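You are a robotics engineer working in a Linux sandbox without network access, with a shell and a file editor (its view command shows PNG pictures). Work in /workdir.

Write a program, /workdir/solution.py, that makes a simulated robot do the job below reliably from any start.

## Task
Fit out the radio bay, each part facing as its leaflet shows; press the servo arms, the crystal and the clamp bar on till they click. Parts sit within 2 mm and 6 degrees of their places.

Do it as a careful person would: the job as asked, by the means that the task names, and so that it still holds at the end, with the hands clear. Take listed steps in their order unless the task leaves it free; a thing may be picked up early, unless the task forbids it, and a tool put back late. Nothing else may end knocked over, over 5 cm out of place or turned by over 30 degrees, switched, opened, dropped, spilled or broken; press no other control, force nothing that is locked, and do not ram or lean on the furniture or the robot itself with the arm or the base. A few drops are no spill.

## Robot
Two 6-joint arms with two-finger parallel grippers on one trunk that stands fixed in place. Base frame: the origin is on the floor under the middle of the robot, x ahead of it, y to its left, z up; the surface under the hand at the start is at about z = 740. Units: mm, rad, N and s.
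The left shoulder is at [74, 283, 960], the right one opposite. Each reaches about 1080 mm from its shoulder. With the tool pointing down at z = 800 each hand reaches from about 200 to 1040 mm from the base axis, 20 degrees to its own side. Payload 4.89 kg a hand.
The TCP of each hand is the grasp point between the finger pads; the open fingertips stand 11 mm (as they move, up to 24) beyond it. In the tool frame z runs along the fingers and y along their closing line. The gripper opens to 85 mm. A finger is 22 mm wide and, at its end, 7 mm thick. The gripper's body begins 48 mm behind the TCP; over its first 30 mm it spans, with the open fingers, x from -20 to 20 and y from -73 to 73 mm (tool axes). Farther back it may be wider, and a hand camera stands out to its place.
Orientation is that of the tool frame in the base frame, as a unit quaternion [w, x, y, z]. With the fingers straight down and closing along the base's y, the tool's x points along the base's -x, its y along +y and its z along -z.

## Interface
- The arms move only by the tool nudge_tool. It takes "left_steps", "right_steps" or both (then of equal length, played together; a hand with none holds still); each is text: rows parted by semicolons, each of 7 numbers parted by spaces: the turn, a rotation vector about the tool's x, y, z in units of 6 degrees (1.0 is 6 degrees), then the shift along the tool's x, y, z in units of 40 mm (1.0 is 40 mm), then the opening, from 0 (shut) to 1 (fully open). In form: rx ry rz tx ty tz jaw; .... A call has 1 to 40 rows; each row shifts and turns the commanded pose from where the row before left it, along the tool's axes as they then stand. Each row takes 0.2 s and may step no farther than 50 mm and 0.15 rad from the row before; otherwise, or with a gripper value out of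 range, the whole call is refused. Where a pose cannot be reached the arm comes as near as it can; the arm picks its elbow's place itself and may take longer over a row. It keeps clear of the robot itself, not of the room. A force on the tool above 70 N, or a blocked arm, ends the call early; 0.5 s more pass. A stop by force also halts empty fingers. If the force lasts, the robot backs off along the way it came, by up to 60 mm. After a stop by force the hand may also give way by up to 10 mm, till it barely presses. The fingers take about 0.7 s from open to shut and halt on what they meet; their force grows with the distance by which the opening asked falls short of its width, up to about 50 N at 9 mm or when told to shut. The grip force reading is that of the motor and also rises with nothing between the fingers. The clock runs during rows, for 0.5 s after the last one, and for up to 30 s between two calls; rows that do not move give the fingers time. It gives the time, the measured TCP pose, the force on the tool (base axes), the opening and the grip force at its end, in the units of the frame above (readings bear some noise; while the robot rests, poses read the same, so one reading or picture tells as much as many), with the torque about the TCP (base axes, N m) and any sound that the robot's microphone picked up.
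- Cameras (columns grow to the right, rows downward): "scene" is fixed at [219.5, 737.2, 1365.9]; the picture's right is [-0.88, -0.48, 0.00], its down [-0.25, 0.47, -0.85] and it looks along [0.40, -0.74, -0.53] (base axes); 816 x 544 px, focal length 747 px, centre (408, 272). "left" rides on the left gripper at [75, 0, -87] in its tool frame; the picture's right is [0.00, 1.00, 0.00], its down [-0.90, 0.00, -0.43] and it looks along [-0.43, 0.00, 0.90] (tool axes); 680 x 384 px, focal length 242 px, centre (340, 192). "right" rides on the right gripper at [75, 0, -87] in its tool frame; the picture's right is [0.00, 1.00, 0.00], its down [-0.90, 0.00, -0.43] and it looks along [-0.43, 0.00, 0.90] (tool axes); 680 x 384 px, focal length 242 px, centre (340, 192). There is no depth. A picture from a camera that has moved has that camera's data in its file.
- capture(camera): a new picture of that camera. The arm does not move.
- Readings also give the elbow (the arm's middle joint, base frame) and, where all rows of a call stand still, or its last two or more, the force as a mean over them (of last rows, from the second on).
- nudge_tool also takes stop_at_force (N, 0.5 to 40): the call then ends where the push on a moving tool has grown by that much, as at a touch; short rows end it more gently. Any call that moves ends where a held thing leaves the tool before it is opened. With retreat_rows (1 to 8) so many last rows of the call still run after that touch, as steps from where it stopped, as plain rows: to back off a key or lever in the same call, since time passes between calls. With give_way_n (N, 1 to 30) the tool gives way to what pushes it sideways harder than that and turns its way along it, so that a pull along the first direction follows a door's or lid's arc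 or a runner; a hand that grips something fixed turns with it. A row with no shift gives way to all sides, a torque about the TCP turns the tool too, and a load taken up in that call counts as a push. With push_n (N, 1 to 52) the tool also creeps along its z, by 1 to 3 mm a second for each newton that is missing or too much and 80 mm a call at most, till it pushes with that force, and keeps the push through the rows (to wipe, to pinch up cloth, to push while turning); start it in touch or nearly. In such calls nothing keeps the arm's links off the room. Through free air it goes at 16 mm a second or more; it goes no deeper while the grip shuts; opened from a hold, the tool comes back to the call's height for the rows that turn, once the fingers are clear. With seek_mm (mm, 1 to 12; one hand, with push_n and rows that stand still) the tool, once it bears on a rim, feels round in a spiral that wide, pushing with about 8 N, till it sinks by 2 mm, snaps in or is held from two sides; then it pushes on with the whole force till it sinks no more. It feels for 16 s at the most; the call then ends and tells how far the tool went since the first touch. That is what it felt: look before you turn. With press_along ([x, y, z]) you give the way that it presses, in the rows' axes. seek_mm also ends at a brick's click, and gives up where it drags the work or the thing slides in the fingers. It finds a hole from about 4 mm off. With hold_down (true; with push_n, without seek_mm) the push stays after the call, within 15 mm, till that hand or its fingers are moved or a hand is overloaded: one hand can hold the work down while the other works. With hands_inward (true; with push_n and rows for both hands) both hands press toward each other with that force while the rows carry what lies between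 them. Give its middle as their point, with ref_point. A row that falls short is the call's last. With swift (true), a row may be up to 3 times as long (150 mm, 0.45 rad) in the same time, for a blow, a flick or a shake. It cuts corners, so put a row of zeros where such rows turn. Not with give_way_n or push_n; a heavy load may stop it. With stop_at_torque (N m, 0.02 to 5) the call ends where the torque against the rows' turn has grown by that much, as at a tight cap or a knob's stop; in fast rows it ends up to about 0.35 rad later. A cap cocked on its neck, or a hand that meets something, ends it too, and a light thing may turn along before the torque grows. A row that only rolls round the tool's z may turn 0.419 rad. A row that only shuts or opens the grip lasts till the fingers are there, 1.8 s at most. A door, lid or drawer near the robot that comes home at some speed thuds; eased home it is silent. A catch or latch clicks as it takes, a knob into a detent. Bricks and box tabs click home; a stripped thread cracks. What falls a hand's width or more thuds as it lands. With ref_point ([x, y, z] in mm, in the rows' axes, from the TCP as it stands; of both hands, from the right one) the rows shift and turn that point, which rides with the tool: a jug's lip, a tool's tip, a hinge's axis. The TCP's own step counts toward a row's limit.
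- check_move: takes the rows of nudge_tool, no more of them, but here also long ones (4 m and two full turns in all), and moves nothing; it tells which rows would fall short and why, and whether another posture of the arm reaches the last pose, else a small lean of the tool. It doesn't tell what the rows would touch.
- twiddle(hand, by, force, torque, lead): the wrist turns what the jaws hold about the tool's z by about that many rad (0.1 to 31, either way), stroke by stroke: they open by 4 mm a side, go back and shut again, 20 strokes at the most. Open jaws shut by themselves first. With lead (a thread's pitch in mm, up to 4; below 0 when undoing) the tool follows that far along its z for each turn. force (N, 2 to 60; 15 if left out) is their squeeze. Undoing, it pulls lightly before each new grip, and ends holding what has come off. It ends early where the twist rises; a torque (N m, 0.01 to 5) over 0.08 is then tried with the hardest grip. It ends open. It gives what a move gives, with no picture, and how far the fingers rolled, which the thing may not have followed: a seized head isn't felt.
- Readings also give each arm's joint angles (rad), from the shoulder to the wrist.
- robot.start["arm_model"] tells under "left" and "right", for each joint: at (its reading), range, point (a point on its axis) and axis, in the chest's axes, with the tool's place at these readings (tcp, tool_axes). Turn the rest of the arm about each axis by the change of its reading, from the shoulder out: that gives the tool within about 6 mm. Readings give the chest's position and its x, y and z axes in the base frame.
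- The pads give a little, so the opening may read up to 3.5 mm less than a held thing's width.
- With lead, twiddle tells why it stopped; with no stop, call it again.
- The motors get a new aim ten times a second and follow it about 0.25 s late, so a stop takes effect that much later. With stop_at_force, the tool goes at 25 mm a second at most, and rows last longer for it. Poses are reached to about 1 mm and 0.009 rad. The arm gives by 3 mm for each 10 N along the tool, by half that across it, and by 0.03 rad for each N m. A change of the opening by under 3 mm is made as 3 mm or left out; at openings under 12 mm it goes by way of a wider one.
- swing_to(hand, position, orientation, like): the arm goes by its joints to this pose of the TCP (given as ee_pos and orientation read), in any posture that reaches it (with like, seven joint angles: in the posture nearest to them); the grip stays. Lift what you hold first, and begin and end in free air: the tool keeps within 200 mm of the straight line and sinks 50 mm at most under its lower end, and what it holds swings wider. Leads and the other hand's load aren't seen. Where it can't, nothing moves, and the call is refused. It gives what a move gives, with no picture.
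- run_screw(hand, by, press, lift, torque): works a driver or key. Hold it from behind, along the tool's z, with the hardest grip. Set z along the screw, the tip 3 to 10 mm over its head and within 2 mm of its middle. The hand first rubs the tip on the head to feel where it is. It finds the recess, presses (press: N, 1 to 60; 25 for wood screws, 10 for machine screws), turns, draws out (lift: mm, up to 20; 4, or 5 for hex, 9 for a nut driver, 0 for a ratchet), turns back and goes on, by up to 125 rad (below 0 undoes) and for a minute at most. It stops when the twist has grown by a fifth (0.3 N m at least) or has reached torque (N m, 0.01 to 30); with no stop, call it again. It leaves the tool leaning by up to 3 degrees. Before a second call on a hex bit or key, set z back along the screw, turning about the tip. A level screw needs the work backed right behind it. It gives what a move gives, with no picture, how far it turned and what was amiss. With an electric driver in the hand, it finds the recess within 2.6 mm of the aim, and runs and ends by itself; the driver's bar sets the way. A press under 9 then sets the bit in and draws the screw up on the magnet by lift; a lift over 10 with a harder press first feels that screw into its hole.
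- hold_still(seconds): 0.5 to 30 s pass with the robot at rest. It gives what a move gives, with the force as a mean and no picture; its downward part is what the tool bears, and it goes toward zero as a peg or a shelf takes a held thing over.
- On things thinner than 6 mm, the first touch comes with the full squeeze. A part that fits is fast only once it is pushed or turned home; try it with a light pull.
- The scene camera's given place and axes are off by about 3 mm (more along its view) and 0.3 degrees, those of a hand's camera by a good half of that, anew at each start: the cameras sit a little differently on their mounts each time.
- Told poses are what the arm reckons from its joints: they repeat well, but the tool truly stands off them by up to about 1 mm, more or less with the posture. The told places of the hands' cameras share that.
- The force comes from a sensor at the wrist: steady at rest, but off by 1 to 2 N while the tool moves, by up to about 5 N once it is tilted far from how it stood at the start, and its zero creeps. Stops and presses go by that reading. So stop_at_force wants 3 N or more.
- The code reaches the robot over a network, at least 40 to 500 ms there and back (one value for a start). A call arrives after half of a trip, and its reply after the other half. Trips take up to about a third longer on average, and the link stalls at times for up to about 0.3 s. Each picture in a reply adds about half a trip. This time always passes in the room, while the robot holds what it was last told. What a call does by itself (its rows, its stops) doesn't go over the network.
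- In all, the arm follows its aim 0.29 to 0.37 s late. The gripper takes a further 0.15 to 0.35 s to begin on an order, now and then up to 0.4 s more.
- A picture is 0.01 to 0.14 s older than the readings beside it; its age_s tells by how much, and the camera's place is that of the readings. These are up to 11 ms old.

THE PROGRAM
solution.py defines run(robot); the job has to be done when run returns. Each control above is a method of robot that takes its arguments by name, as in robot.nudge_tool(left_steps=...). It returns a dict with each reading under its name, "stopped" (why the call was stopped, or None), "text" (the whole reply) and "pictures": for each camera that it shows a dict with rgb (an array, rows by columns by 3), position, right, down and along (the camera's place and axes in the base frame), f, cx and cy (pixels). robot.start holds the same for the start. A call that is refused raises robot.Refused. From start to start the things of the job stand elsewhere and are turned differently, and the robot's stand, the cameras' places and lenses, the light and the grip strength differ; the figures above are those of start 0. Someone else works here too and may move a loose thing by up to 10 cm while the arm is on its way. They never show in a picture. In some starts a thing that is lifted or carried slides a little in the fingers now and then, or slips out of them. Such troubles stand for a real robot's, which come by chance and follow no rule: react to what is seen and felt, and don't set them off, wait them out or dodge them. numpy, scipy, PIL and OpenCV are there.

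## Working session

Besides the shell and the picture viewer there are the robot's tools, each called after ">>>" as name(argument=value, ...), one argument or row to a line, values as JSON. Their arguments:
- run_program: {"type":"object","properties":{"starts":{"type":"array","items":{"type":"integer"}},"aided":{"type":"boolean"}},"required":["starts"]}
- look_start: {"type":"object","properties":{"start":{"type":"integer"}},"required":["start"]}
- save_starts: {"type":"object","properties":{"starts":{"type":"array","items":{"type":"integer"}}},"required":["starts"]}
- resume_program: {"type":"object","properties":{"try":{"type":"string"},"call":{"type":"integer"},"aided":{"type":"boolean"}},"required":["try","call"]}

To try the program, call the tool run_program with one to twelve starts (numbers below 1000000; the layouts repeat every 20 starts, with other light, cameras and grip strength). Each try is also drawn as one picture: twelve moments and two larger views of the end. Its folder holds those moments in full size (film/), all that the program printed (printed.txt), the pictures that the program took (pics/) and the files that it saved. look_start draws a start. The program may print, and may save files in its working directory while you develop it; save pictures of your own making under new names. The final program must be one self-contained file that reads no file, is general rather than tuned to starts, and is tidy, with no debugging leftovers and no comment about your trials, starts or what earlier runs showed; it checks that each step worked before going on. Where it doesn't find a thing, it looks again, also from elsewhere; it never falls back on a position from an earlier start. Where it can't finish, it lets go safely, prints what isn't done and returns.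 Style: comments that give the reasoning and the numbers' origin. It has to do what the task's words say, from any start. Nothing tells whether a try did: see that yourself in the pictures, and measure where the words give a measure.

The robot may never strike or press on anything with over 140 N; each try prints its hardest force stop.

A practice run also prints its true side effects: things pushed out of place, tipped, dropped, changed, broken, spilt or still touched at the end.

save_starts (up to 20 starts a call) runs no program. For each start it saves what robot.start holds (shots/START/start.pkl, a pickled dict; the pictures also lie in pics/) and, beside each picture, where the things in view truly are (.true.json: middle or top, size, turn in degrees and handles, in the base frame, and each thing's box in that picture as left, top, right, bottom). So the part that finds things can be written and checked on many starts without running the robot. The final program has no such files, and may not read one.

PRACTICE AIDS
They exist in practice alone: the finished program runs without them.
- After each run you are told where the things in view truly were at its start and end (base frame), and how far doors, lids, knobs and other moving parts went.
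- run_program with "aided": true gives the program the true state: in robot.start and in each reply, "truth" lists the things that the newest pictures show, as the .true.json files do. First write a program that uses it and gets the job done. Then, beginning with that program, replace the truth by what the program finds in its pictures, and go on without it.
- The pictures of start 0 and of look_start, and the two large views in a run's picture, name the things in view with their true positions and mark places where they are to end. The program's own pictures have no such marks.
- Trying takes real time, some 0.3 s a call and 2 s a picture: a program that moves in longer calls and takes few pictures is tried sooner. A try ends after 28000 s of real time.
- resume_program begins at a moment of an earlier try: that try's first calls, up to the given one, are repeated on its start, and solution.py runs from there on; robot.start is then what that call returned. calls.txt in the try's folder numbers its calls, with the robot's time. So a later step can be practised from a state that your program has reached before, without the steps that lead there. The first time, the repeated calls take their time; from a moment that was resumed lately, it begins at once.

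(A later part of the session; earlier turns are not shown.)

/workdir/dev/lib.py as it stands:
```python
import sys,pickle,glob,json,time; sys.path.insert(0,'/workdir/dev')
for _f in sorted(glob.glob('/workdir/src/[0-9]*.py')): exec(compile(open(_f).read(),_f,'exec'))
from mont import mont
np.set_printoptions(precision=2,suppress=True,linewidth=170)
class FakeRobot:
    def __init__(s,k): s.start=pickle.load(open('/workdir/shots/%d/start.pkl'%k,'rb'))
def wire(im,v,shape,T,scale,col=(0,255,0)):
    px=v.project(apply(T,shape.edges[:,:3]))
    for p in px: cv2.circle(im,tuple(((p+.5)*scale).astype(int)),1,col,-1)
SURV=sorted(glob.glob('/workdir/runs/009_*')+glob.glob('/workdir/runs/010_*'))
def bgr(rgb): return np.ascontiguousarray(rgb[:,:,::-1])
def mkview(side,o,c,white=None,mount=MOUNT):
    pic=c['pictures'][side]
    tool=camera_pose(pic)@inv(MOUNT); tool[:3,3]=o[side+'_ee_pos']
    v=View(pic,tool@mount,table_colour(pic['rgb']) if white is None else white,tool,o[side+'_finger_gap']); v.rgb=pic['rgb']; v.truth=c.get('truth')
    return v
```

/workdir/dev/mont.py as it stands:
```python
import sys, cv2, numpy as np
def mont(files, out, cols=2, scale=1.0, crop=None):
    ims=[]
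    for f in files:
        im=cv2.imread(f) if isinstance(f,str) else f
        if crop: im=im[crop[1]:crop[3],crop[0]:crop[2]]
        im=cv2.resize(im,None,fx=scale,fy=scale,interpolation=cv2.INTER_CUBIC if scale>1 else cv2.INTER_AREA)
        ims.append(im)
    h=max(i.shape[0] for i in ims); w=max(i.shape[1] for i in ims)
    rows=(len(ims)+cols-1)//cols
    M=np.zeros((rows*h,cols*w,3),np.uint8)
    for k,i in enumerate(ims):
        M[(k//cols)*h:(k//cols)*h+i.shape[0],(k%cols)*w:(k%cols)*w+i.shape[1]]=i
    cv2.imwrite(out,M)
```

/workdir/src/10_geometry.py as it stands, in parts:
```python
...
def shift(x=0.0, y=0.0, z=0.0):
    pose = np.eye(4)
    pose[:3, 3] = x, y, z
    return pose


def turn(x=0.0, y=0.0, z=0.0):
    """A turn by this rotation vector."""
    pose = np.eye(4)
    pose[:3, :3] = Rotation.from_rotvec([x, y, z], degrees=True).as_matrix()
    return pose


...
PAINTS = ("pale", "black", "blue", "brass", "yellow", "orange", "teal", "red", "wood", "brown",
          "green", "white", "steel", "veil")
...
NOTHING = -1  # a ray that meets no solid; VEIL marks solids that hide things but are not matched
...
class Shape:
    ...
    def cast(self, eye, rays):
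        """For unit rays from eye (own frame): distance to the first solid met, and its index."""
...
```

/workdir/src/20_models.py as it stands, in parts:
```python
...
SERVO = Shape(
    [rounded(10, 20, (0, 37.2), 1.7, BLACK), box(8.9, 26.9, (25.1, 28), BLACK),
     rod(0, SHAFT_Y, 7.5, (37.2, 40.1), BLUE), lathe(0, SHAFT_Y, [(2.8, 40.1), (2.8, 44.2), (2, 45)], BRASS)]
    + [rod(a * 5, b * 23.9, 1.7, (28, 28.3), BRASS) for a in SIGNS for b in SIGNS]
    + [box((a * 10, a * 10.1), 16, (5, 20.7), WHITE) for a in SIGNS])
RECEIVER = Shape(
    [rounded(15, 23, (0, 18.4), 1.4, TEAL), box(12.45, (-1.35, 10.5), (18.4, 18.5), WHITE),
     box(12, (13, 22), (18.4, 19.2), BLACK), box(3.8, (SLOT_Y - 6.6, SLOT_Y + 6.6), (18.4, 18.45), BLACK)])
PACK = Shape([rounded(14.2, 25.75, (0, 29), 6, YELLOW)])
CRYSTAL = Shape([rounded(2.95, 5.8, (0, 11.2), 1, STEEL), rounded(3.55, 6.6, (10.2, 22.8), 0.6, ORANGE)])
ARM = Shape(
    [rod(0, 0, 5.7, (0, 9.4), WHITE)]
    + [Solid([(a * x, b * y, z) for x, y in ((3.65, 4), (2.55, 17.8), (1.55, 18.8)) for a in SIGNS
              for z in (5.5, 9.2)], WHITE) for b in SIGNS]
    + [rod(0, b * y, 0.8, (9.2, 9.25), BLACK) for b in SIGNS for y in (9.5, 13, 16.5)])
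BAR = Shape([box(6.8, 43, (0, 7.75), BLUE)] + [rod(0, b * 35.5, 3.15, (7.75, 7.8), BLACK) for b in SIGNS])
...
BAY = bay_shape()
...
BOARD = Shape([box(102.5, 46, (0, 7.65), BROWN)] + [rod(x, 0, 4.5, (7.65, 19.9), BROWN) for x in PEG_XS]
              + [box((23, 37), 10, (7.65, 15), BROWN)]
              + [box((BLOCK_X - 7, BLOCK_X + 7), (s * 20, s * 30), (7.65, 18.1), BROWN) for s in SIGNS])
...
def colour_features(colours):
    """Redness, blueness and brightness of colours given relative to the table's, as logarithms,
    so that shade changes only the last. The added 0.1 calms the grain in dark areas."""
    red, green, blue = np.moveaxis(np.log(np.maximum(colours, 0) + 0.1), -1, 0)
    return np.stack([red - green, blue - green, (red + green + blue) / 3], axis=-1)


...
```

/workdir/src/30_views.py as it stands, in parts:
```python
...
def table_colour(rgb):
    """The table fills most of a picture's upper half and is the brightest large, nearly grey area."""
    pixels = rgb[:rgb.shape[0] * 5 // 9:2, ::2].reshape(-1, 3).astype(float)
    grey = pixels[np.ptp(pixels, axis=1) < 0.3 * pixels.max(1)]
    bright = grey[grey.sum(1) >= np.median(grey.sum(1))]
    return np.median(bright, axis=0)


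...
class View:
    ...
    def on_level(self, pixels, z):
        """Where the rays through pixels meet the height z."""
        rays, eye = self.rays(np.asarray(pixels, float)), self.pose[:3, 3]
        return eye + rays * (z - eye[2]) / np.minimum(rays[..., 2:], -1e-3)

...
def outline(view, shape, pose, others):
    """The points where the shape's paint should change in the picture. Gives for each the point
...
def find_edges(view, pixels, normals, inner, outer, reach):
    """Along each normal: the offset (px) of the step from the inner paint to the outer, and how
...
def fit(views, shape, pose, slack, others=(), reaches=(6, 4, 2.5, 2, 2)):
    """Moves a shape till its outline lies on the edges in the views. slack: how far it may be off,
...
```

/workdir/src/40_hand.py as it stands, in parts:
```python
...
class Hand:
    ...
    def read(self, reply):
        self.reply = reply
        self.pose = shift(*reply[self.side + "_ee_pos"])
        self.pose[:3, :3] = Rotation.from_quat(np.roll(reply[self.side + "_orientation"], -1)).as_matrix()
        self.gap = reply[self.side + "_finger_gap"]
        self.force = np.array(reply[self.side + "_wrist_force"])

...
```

View /workdir/dev/m1.png

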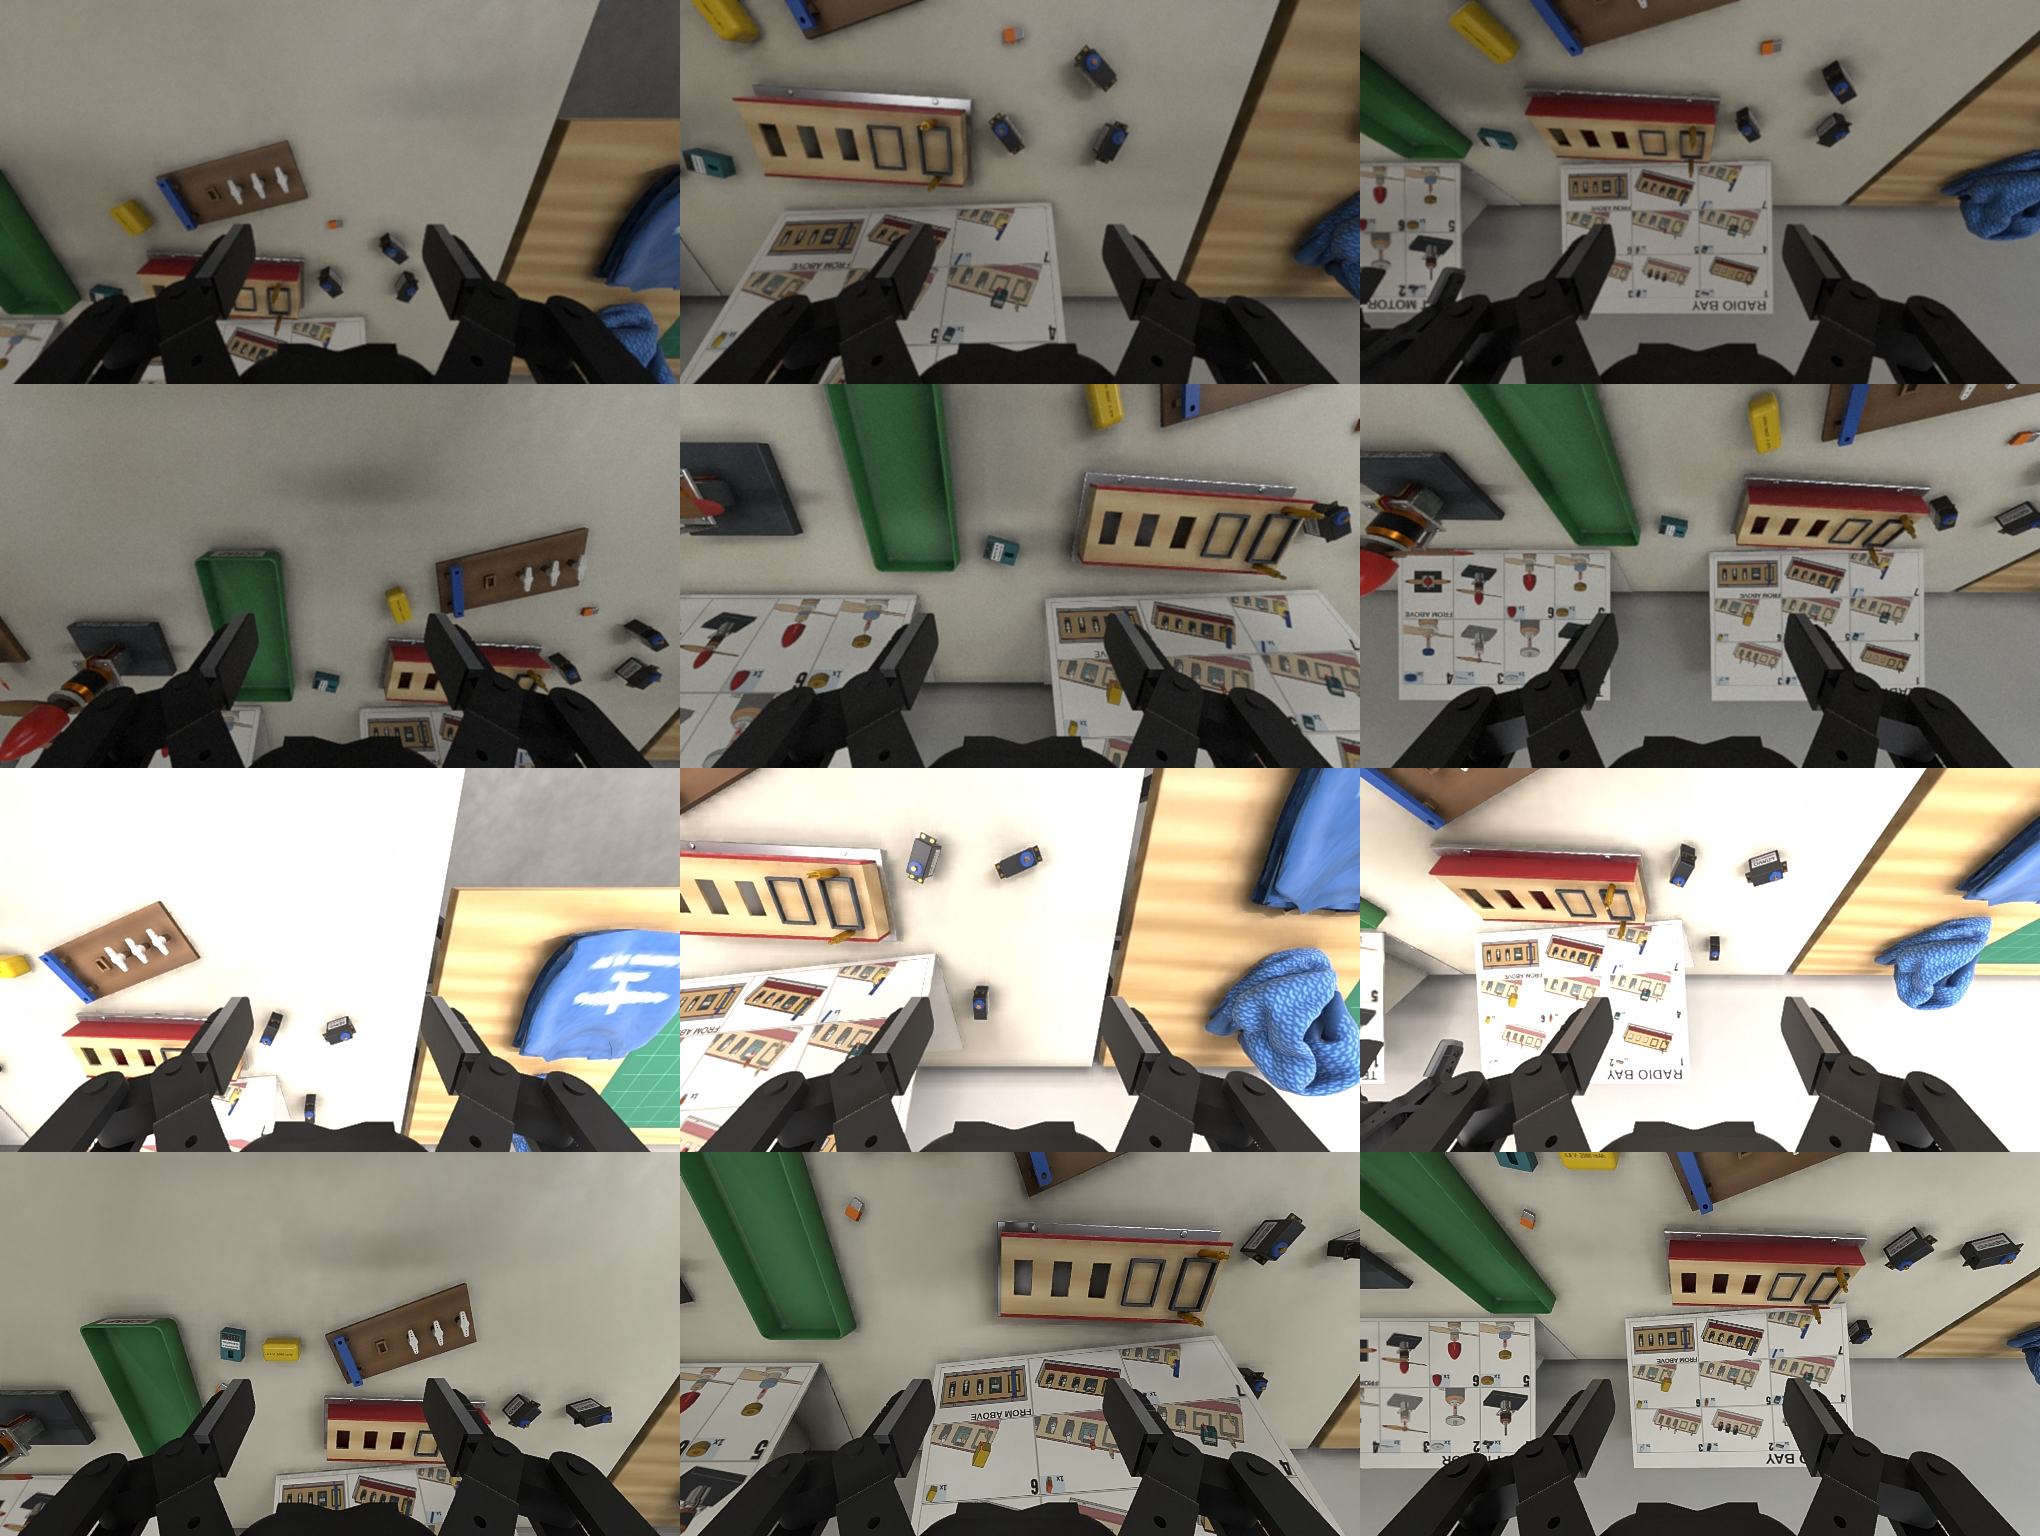

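```bash
cd /workdir; cat >> dev/lib.py <<'E'
NAMES={'radio bay':BAY,'standard servo':SERVO,'radio receiver':RECEIVER,'receiver pack':PACK,'servo arm':ARM,'receiver crystal':CRYSTAL,'clamp bar':BAR,'small parts board':BOARD}
def true_pose(t):
    c=t['centre']; n=t['name']
    if n=='receiver crystal' and t['tilt']>45:
        return shift(*c[:2],c[2]+.5)@turn(z=t['yaw'])@turn(y=-t['tilt'])@shift(z=-11.5)
    z={'servo arm':759.9,'clamp bar':758.1}.get(n,740) if t['foot_top_z'][0]<765 else t['foot_top_z'][0]
    return shift(c[0],c[1],z)@turn(z=t['yaw'])
def true_things(truth): return [(t['name'],NAMES[t['name']],true_pose(t)) for t in truth if t['name'] in NAMES]
def overlay(v,things,scale=5,pad=12,edges=True,box_=None,reach=2,others=[]):
    im=cv2.resize(np.ascontiguousarray(v.rgb[:,:,::-1]),None,fx=scale,fy=scale,interpolation=cv2.INTER_CUBIC)
    allp=[]
    for i,(sh,T) in enumerate(things):
        pts,px,n,a,b=outline(v,sh,T,things[:i]+things[i+1:]+others); allp.append(px)
        if not len(px): continue
        m,w=find_edges(v,px,n,a,b,reach)
        for p,q,ww in zip(px,px+m[:,None]*n,w):
            cv2.circle(im,tuple(((p+.5)*scale).astype(int)),1,(0,255,0),-1)
            if edges and ww>.3: cv2.circle(im,tuple(((q+.5)*scale).astype(int)),1,(255,0,255),-1)
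    allp=np.vstack(allp)
    if box_ is None:
        if not len(allp): return im[:10,:10]
        lo=np.maximum(allp.min(0)-pad,0); hi=allp.max(0)+pad
    else: lo,hi=np.array(box_[:2]),np.array(box_[2:])
    lo=(lo*scale).astype(int); hi=(hi*scale).astype(int)
    return im[lo[1]:hi[1],lo[0]:hi[0]]
E
cat > dev/t4.py <<'E'
exec(open('/workdir/dev/lib.py').read())
rng=np.random.default_rng(0)
data={}
grid=np.stack(np.meshgrid(np.arange(680.),np.arange(384.)),-1).reshape(-1,2)
for d in SURV:
    st,log=pickle.load(open(d+'/log.pkl','rb'))
    white={s:table_colour(c['pictures'][s]['rgb']) for n,s,o,c in log if n=='A'}
    for n,s,o,c in log:
        if white[s].max()>250 or n=='C': continue
        v=mkview(s,o,c,white[s]); th=true_things(v.truth)
        things=[(a,b) for _,a,b in th]
        for i,(a,b) in enumerate(things):
            things[i]=(a,fit([v],a,b,[1.5,1.5,.5,.3,.3,1],[] if a is not ARM else [x for x in things if x[0] is BOARD],(3,2))[0])
        dep,thing,solid,pnt=v.cast(grid,things)
        P=pnt.reshape(384,680).copy(); thing=thing.reshape(384,680); solid=solid.reshape(384,680)
        w=v.on_level(grid,740).reshape(384,680,3)
        P[(P==NOTHING)&(w[...,0]>330)&(w[...,0]<760)&(w[...,1]>-190)&(w[...,1]<380)]=PALE
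        pure=(ndimage.minimum_filter(P,3)==ndimage.maximum_filter(P,3))
        for i in range(-1,len(things)+1):
            nm='table' if i<0 else (th[i][0] if i<len(things) else 'pads')
            for p in set(P[(thing==i)&pure].tolist())-{NOTHING,VEIL}:
                x=v.colours[(thing==i)&pure&(P==p)]
                data.setdefault((PAINTS[p],nm),[]).append(x[rng.choice(len(x),min(len(x),150),replace=False)])
pickle.dump(data,open('dev/colours.pkl','wb'))
for k in sorted(data):
    x=np.vstack(data[k]); f=colour_features(x); q=np.percentile(f,[5,16,50,84,95],axis=0)
    print('%-8s%-18s'%k,len(x),'rgb',(np.median(x,0)*[165,158,143]).astype(int),'red',q[:,0],'blue',q[:,1],'bright',q[:,2])
E
time python dev/t4.py
```

```text
black   clamp bar          4210 rgb [ 7 14 33] red [-0.46 -0.38 -0.25 -0.03  0.07] blue [0.18 0.39 0.58 0.68 0.75] bright [-1.92 -1.8  -1.56 -1.19 -0.66]
black   pads               33300 rgb [36 33 30] red [-0.03 -0.01  0.01  0.04  0.07] blue [-0.06 -0.03  0.    0.04  0.06] bright [-1.6  -1.31 -1.15 -0.59 -0.42]
black   radio bay          27173 rgb [42 34 28] red [-0.03 -0.    0.08  0.3   0.78] blue [-0.26 -0.19 -0.03  0.06  0.09] bright [-1.77 -1.55 -1.14 -0.82 -0.67]
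black   radio receiver     15682 rgb [40 39 35] red [-0.58 -0.44  0.01  0.08  0.1 ] blue [-0.14 -0.1  -0.02  0.11  0.13] bright [-1.64 -1.35 -1.07 -0.84 -0.66]
black   servo arm          10 rgb [66 64 59] red [-0.04 -0.02 -0.01  0.01  0.02] blue [-0.02  0.01  0.02  0.05  0.06] bright [-0.79 -0.77 -0.67 -0.45 -0.29]
black   standard servo     52563 rgb [34 33 31] red [-0.04 -0.02  0.    0.03  0.05] blue [-0.06 -0.03  0.02  0.08  0.1 ] bright [-1.57 -1.41 -1.16 -0.95 -0.77]
blue    clamp bar          23347 rgb [ 43  65 112] red [-0.42 -0.38 -0.32 -0.23 -0.18] blue [0.42 0.48 0.54 0.58 0.61] bright [-1.13 -0.95 -0.6  -0.47 -0.37]
blue    standard servo     22201 rgb [36 53 92] red [-0.39 -0.36 -0.31 -0.23 -0.16] blue [0.41 0.47 0.53 0.57 0.58] bright [-1.1  -0.93 -0.75 -0.61 -0.5 ]
brass   radio bay          18370 rgb [83 56 12] red [0.21 0.24 0.28 0.35 0.4 ] blue [-1.08 -1.   -0.86 -0.67 -0.52] bright [-1.36 -1.22 -0.99 -0.78 -0.63]
brass   standard servo     8155 rgb [89 67 28] red [0.09 0.14 0.18 0.22 0.24] blue [-0.86 -0.76 -0.57 -0.32 -0.12] bright [-1.25 -1.06 -0.76 -0.47 -0.16]
brown   small parts board  27358 rgb [81 61 44] red [0.14 0.16 0.19 0.22 0.23] blue [-0.24 -0.21 -0.17 -0.11 -0.07] bright [-1.17 -0.91 -0.7  -0.57 -0.47]
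orange  receiver crystal   17107 rgb [147  78  31] red [0.4  0.46 0.51 0.55 0.57] blue [-0.78 -0.7  -0.58 -0.41 -0.3 ] bright [-1.02 -0.77 -0.54 -0.39 -0.31]
pale    table              33300 rgb [151 144 129] red [-0.01 -0.    0.    0.02  0.02] blue [-0.03 -0.02 -0.01  0.    0.01] bright [-0.3  -0.14  0.01  0.11  0.18]
red     radio bay          31128 rgb [93 34 33] red [0.37 0.53 0.73 0.87 0.94] blue [-0.05  0.02  0.06  0.09  0.11] bright [-1.2  -1.09 -0.88 -0.68 -0.55]
steel   receiver crystal   12810 rgb [108 104  99] red [-0.04 -0.03 -0.01  0.02  0.07] blue [-0.02  0.01  0.05  0.07  0.09] bright [-0.58 -0.44 -0.26 -0.02  0.31]
teal    radio receiver     22020 rgb [40 63 64] red [-0.51 -0.46 -0.37 -0.26 -0.16] blue [0.02 0.05 0.1  0.12 0.13] bright [-1.14 -1.02 -0.78 -0.59 -0.5 ]
white   radio receiver     15400 rgb [142 141 136] red [-0.04 -0.04 -0.03 -0.02 -0.01] blue [0.04 0.05 0.06 0.07 0.07] bright [-0.33 -0.2   0.    0.15  0.22]
white   servo arm          39696 rgb [161 157 149] red [-0.03 -0.02 -0.01  0.02  0.07] blue [-0.04  0.01  0.04  0.05  0.06] bright [-0.64 -0.32  0.1   0.21  0.27]
white   standard servo     28605 rgb [85 80 76] red [-0.03 -0.02  0.01  0.05  0.11] blue [-0.    0.02  0.04  0.07  0.08] bright [-0.9  -0.71 -0.48 -0.27 -0.17]
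wood    radio bay          28935 rgb [140 116  84] red [0.09 0.1  0.12 0.15 0.16] blue [-0.23 -0.22 -0.19 -0.17 -0.15] bright [-0.63 -0.43 -0.2  -0.05  0.01]
yellow  receiver pack      19170 rgb [145 119  28] red [0.11 0.12 0.14 0.15 0.16] blue [-1.29 -1.2  -1.01 -0.73 -0.51] bright [-0.77 -0.65 -0.46 -0.31 -0.2 ]
real	1m4.219s
user	2m1.835s
sys	0m3.816s
```

```bash
cd /workdir; cat > dev/t5.py <<'E'
exec(open('/workdir/dev/lib.py').read())
for d in SURV[:2]:
    st,log=pickle.load(open(d+'/log.pkl','rb'))
    for n,s,o,c in log:
        print(d[-3:],n,s,o['t'],o[s+'_ee_pos'],[t['centre'] for t in c['truth'] if t['name']=='radio bay'])
data=pickle.load(open('dev/colours.pkl','rb'))
def feat(c):
    m=c.mean(-1); return np.stack([(c[:,0]-c[:,1])/(m+.1),(c[:,2]-c[:,1])/(m+.1),np.log(m+.1)],-1)
for k in sorted(data):
    x=np.vstack(data[k]); f=feat(x); m=np.median(f,0); L=np.hypot(*m[:2]); u=m[:2]/L
    al=f[:,:2]@u; ac=f[:,:2]@[-u[1],u[0]]
    print('%-8s%-18s'%k,m,'L %.2f'%L,'along',np.percentile(al-L,[5,16,84,95]),'across',np.percentile(ac,[5,16,84,95]),'br',np.percentile(f[:,2]-m[2],[5,16,84,95]))
E
python dev/t5.py
```

```text
100 A left 2.6 [469.8, 239.7, 985.9] [[734.0, 41.0, 781.0]]
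100 B left 5.8 [729.7, 240.2, 985.2] [[734.0, 41.0, 781.0]]
100 A right 8.8 [469.9, -170.4, 985.1] [[734.0, 41.0, 781.0]]
100 B right 12.0 [729.1, -169.7, 985.0] [[734.0, 41.0, 781.0]]
100 C left 14.8 [559.5, 149.8, 1000.4] [[734.0, 41.0, 781.0]]
100 C right 17.6 [559.6, -150.2, 1000.2] [[734.0, 41.0, 781.0]]
100 radio bay left 24.4 [713.6, 40.5, 879.9] [[756.0, -7.0, 781.0]]
100 small parts board left 29.6 [526.9, 80.0, 850.4] [[756.0, -7.0, 781.0]]
100 standard servo left 35.8 [713.9, 358.1, 835.1] [[756.0, -7.0, 781.0]]
100 receiver crystal left 41.1 [592.7, 233.6, 835.2] [[756.0, -7.0, 781.0]]
100 radio bay right 50.9 [713.6, 40.5, 880.2] [[756.0, -7.0, 781.0]]
100 radio receiver right 56.5 [747.9, -197.4, 834.9] [[756.0, -7.0, 781.0]]
100 receiver pack right 62.2 [574.1, -80.9, 834.9] [[756.0, -7.0, 781.0]]
101 A left 2.1 [469.7, 240.1, 985.5] [[666.0, -92.0, 781.0]]
101 B left 5.1 [729.6, 239.8, 984.9] [[666.0, -92.0, 781.0]]
101 A right 8.4 [470.3, -169.4, 984.5] [[666.0, -92.0, 781.0]]
101 B right 11.3 [730.2, -169.7, 984.8] [[666.0, -92.0, 781.0]]
101 C left 13.8 [559.1, 150.2, 1000.5] [[666.0, -92.0, 781.0]]
101 C right 16.3 [559.7, -149.8, 1000.0] [[666.0, -92.0, 781.0]]
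101 radio bay left 22.8 [645.8, -92.1, 880.9] [[643.0, -41.0, 781.0]]
101 small parts board left 27.2 [493.9, -61.1, 850.3] [[643.0, -41.0, 781.0]]
101 standard servo left 32.1 [449.7, 117.5, 835.0] [[643.0, -41.0, 781.0]]
101 receiver crystal left 36.8 [585.5, 111.0, 835.4] [[643.0, -41.0, 781.0]]
101 radio bay right 47.2 [646.3, -91.5, 880.5] [[643.0, -41.0, 781.0]]
101 radio receiver right 52.4 [359.2, -162.2, 835.2] [[643.0, -41.0, 781.0]]
101 receiver pack right 57.2 [511.7, -215.8, 835.0] [[643.0, -41.0, 781.0]]
101 receiver crystal right 62.8 [585.8, 110.9, 834.9] [[643.0, -41.0, 781.0]]
black   clamp bar          [-0.18  0.67 -1.48] L 0.69 along [-0.52 -0.28  0.15  0.23] across [-0.14 -0.09  0.06  0.09] br [-0.4  -0.26  0.34  0.87]
black   pads               [ 0.01  0.   -1.15] L 0.01 along [-0.04 -0.02  0.03  0.05] across [-0.06 -0.03  0.04  0.07] br [-0.45 -0.16  0.56  0.73]
black   radio bay          [ 0.09 -0.03 -1.14] L 0.09 along [-0.15 -0.11  0.27  0.73] across [-0.14 -0.1   0.08  0.27] br [-0.58 -0.38  0.32  0.47]
black   radio receiver     [ 0.01 -0.02 -1.07] L 0.02 along [-0.37 -0.3   0.09  0.14] across [-0.38 -0.29  0.04  0.05] br [-0.54 -0.26  0.23  0.41]
black   servo arm          [-0.01  0.02 -0.67] L 0.02 along [-0.05 -0.02  0.03  0.03] across [-0.02 -0.02  0.01  0.02] br [-0.12 -0.1   0.23  0.38]
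black   standard servo     [ 0.    0.02 -1.16] L 0.02 along [-0.07 -0.04  0.06  0.09] across [-0.06 -0.03  0.03  0.05] br [-0.41 -0.25  0.21  0.4 ]
blue    clamp bar          [-0.24  0.62 -0.53] L 0.67 along [-0.18 -0.1   0.07  0.1 ] across [-0.04 -0.02  0.02  0.03] br [-0.55 -0.36  0.12  0.21]
blue    standard servo     [-0.23  0.61 -0.68] L 0.65 along [-0.18 -0.09  0.06  0.08] across [-0.04 -0.02  0.02  0.03] br [-0.35 -0.18  0.13  0.22]
brass   radio bay          [ 0.36 -0.63 -0.87] L 0.72 along [-0.21 -0.11  0.08  0.13] across [-0.07 -0.04  0.08  0.14] br [-0.38 -0.22  0.18  0.31]
brass   standard servo     [ 0.22 -0.47 -0.7 ] L 0.52 along [-0.37 -0.2   0.13  0.19] across [-0.05 -0.03  0.04  0.08] br [-0.51 -0.31  0.28  0.59]
brown   small parts board  [ 0.21 -0.15 -0.69] L 0.26 along [-0.1  -0.05  0.04  0.06] across [-0.03 -0.02  0.02  0.04] br [-0.46 -0.2   0.14  0.23]
orange  receiver crystal   [ 0.62 -0.41 -0.44] L 0.74 along [-0.22 -0.12  0.08  0.12] across [-0.05 -0.03  0.04  0.06] br [-0.48 -0.23  0.13  0.2 ]
pale    table              [ 0.   -0.01  0.01] L 0.01 along [-0.02 -0.01  0.01  0.02] across [-0.01 -0.01  0.01  0.01] br [-0.31 -0.15  0.1   0.17]
red     radio bay          [ 0.78  0.05 -0.81] L 0.79 along [-0.4  -0.23  0.15  0.22] across [-0.09 -0.03  0.03  0.05] br [-0.33 -0.21  0.18  0.3 ]
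steel   receiver crystal   [-0.01  0.05 -0.26] L 0.05 along [-0.08 -0.05  0.03  0.05] across [-0.08 -0.03  0.01  0.02] br [-0.32 -0.18  0.24  0.58]
teal    radio receiver     [-0.33  0.11 -0.76] L 0.35 along [-0.19 -0.1   0.08  0.11] across [-0.03 -0.02  0.03  0.04] br [-0.37 -0.25  0.2   0.27]
white   radio receiver     [-0.03  0.06  0.  ] L 0.06 along [-0.02 -0.01  0.01  0.02] across [-0.01 -0.01  0.01  0.01] br [-0.33 -0.21  0.15  0.22]
white   servo arm          [-0.01  0.04  0.1 ] L 0.04 along [-0.1  -0.04  0.01  0.02] across [-0.06 -0.02  0.01  0.01] br [-0.74 -0.42  0.11  0.17]
white   standard servo     [ 0.01  0.04 -0.48] L 0.04 along [-0.04 -0.02  0.03  0.04] across [-0.1  -0.05  0.02  0.03] br [-0.42 -0.23  0.21  0.31]
wood    radio bay          [ 0.13 -0.17 -0.19] L 0.22 along [-0.04 -0.03  0.03  0.05] across [-0.02 -0.01  0.01  0.03] br [-0.43 -0.23  0.14  0.21]
yellow  receiver pack      [ 0.18 -0.76 -0.34] L 0.78 along [-0.32 -0.16  0.09  0.14] across [-0.03 -0.02  0.03  0.05] br [-0.35 -0.22  0.15  0.23]
```

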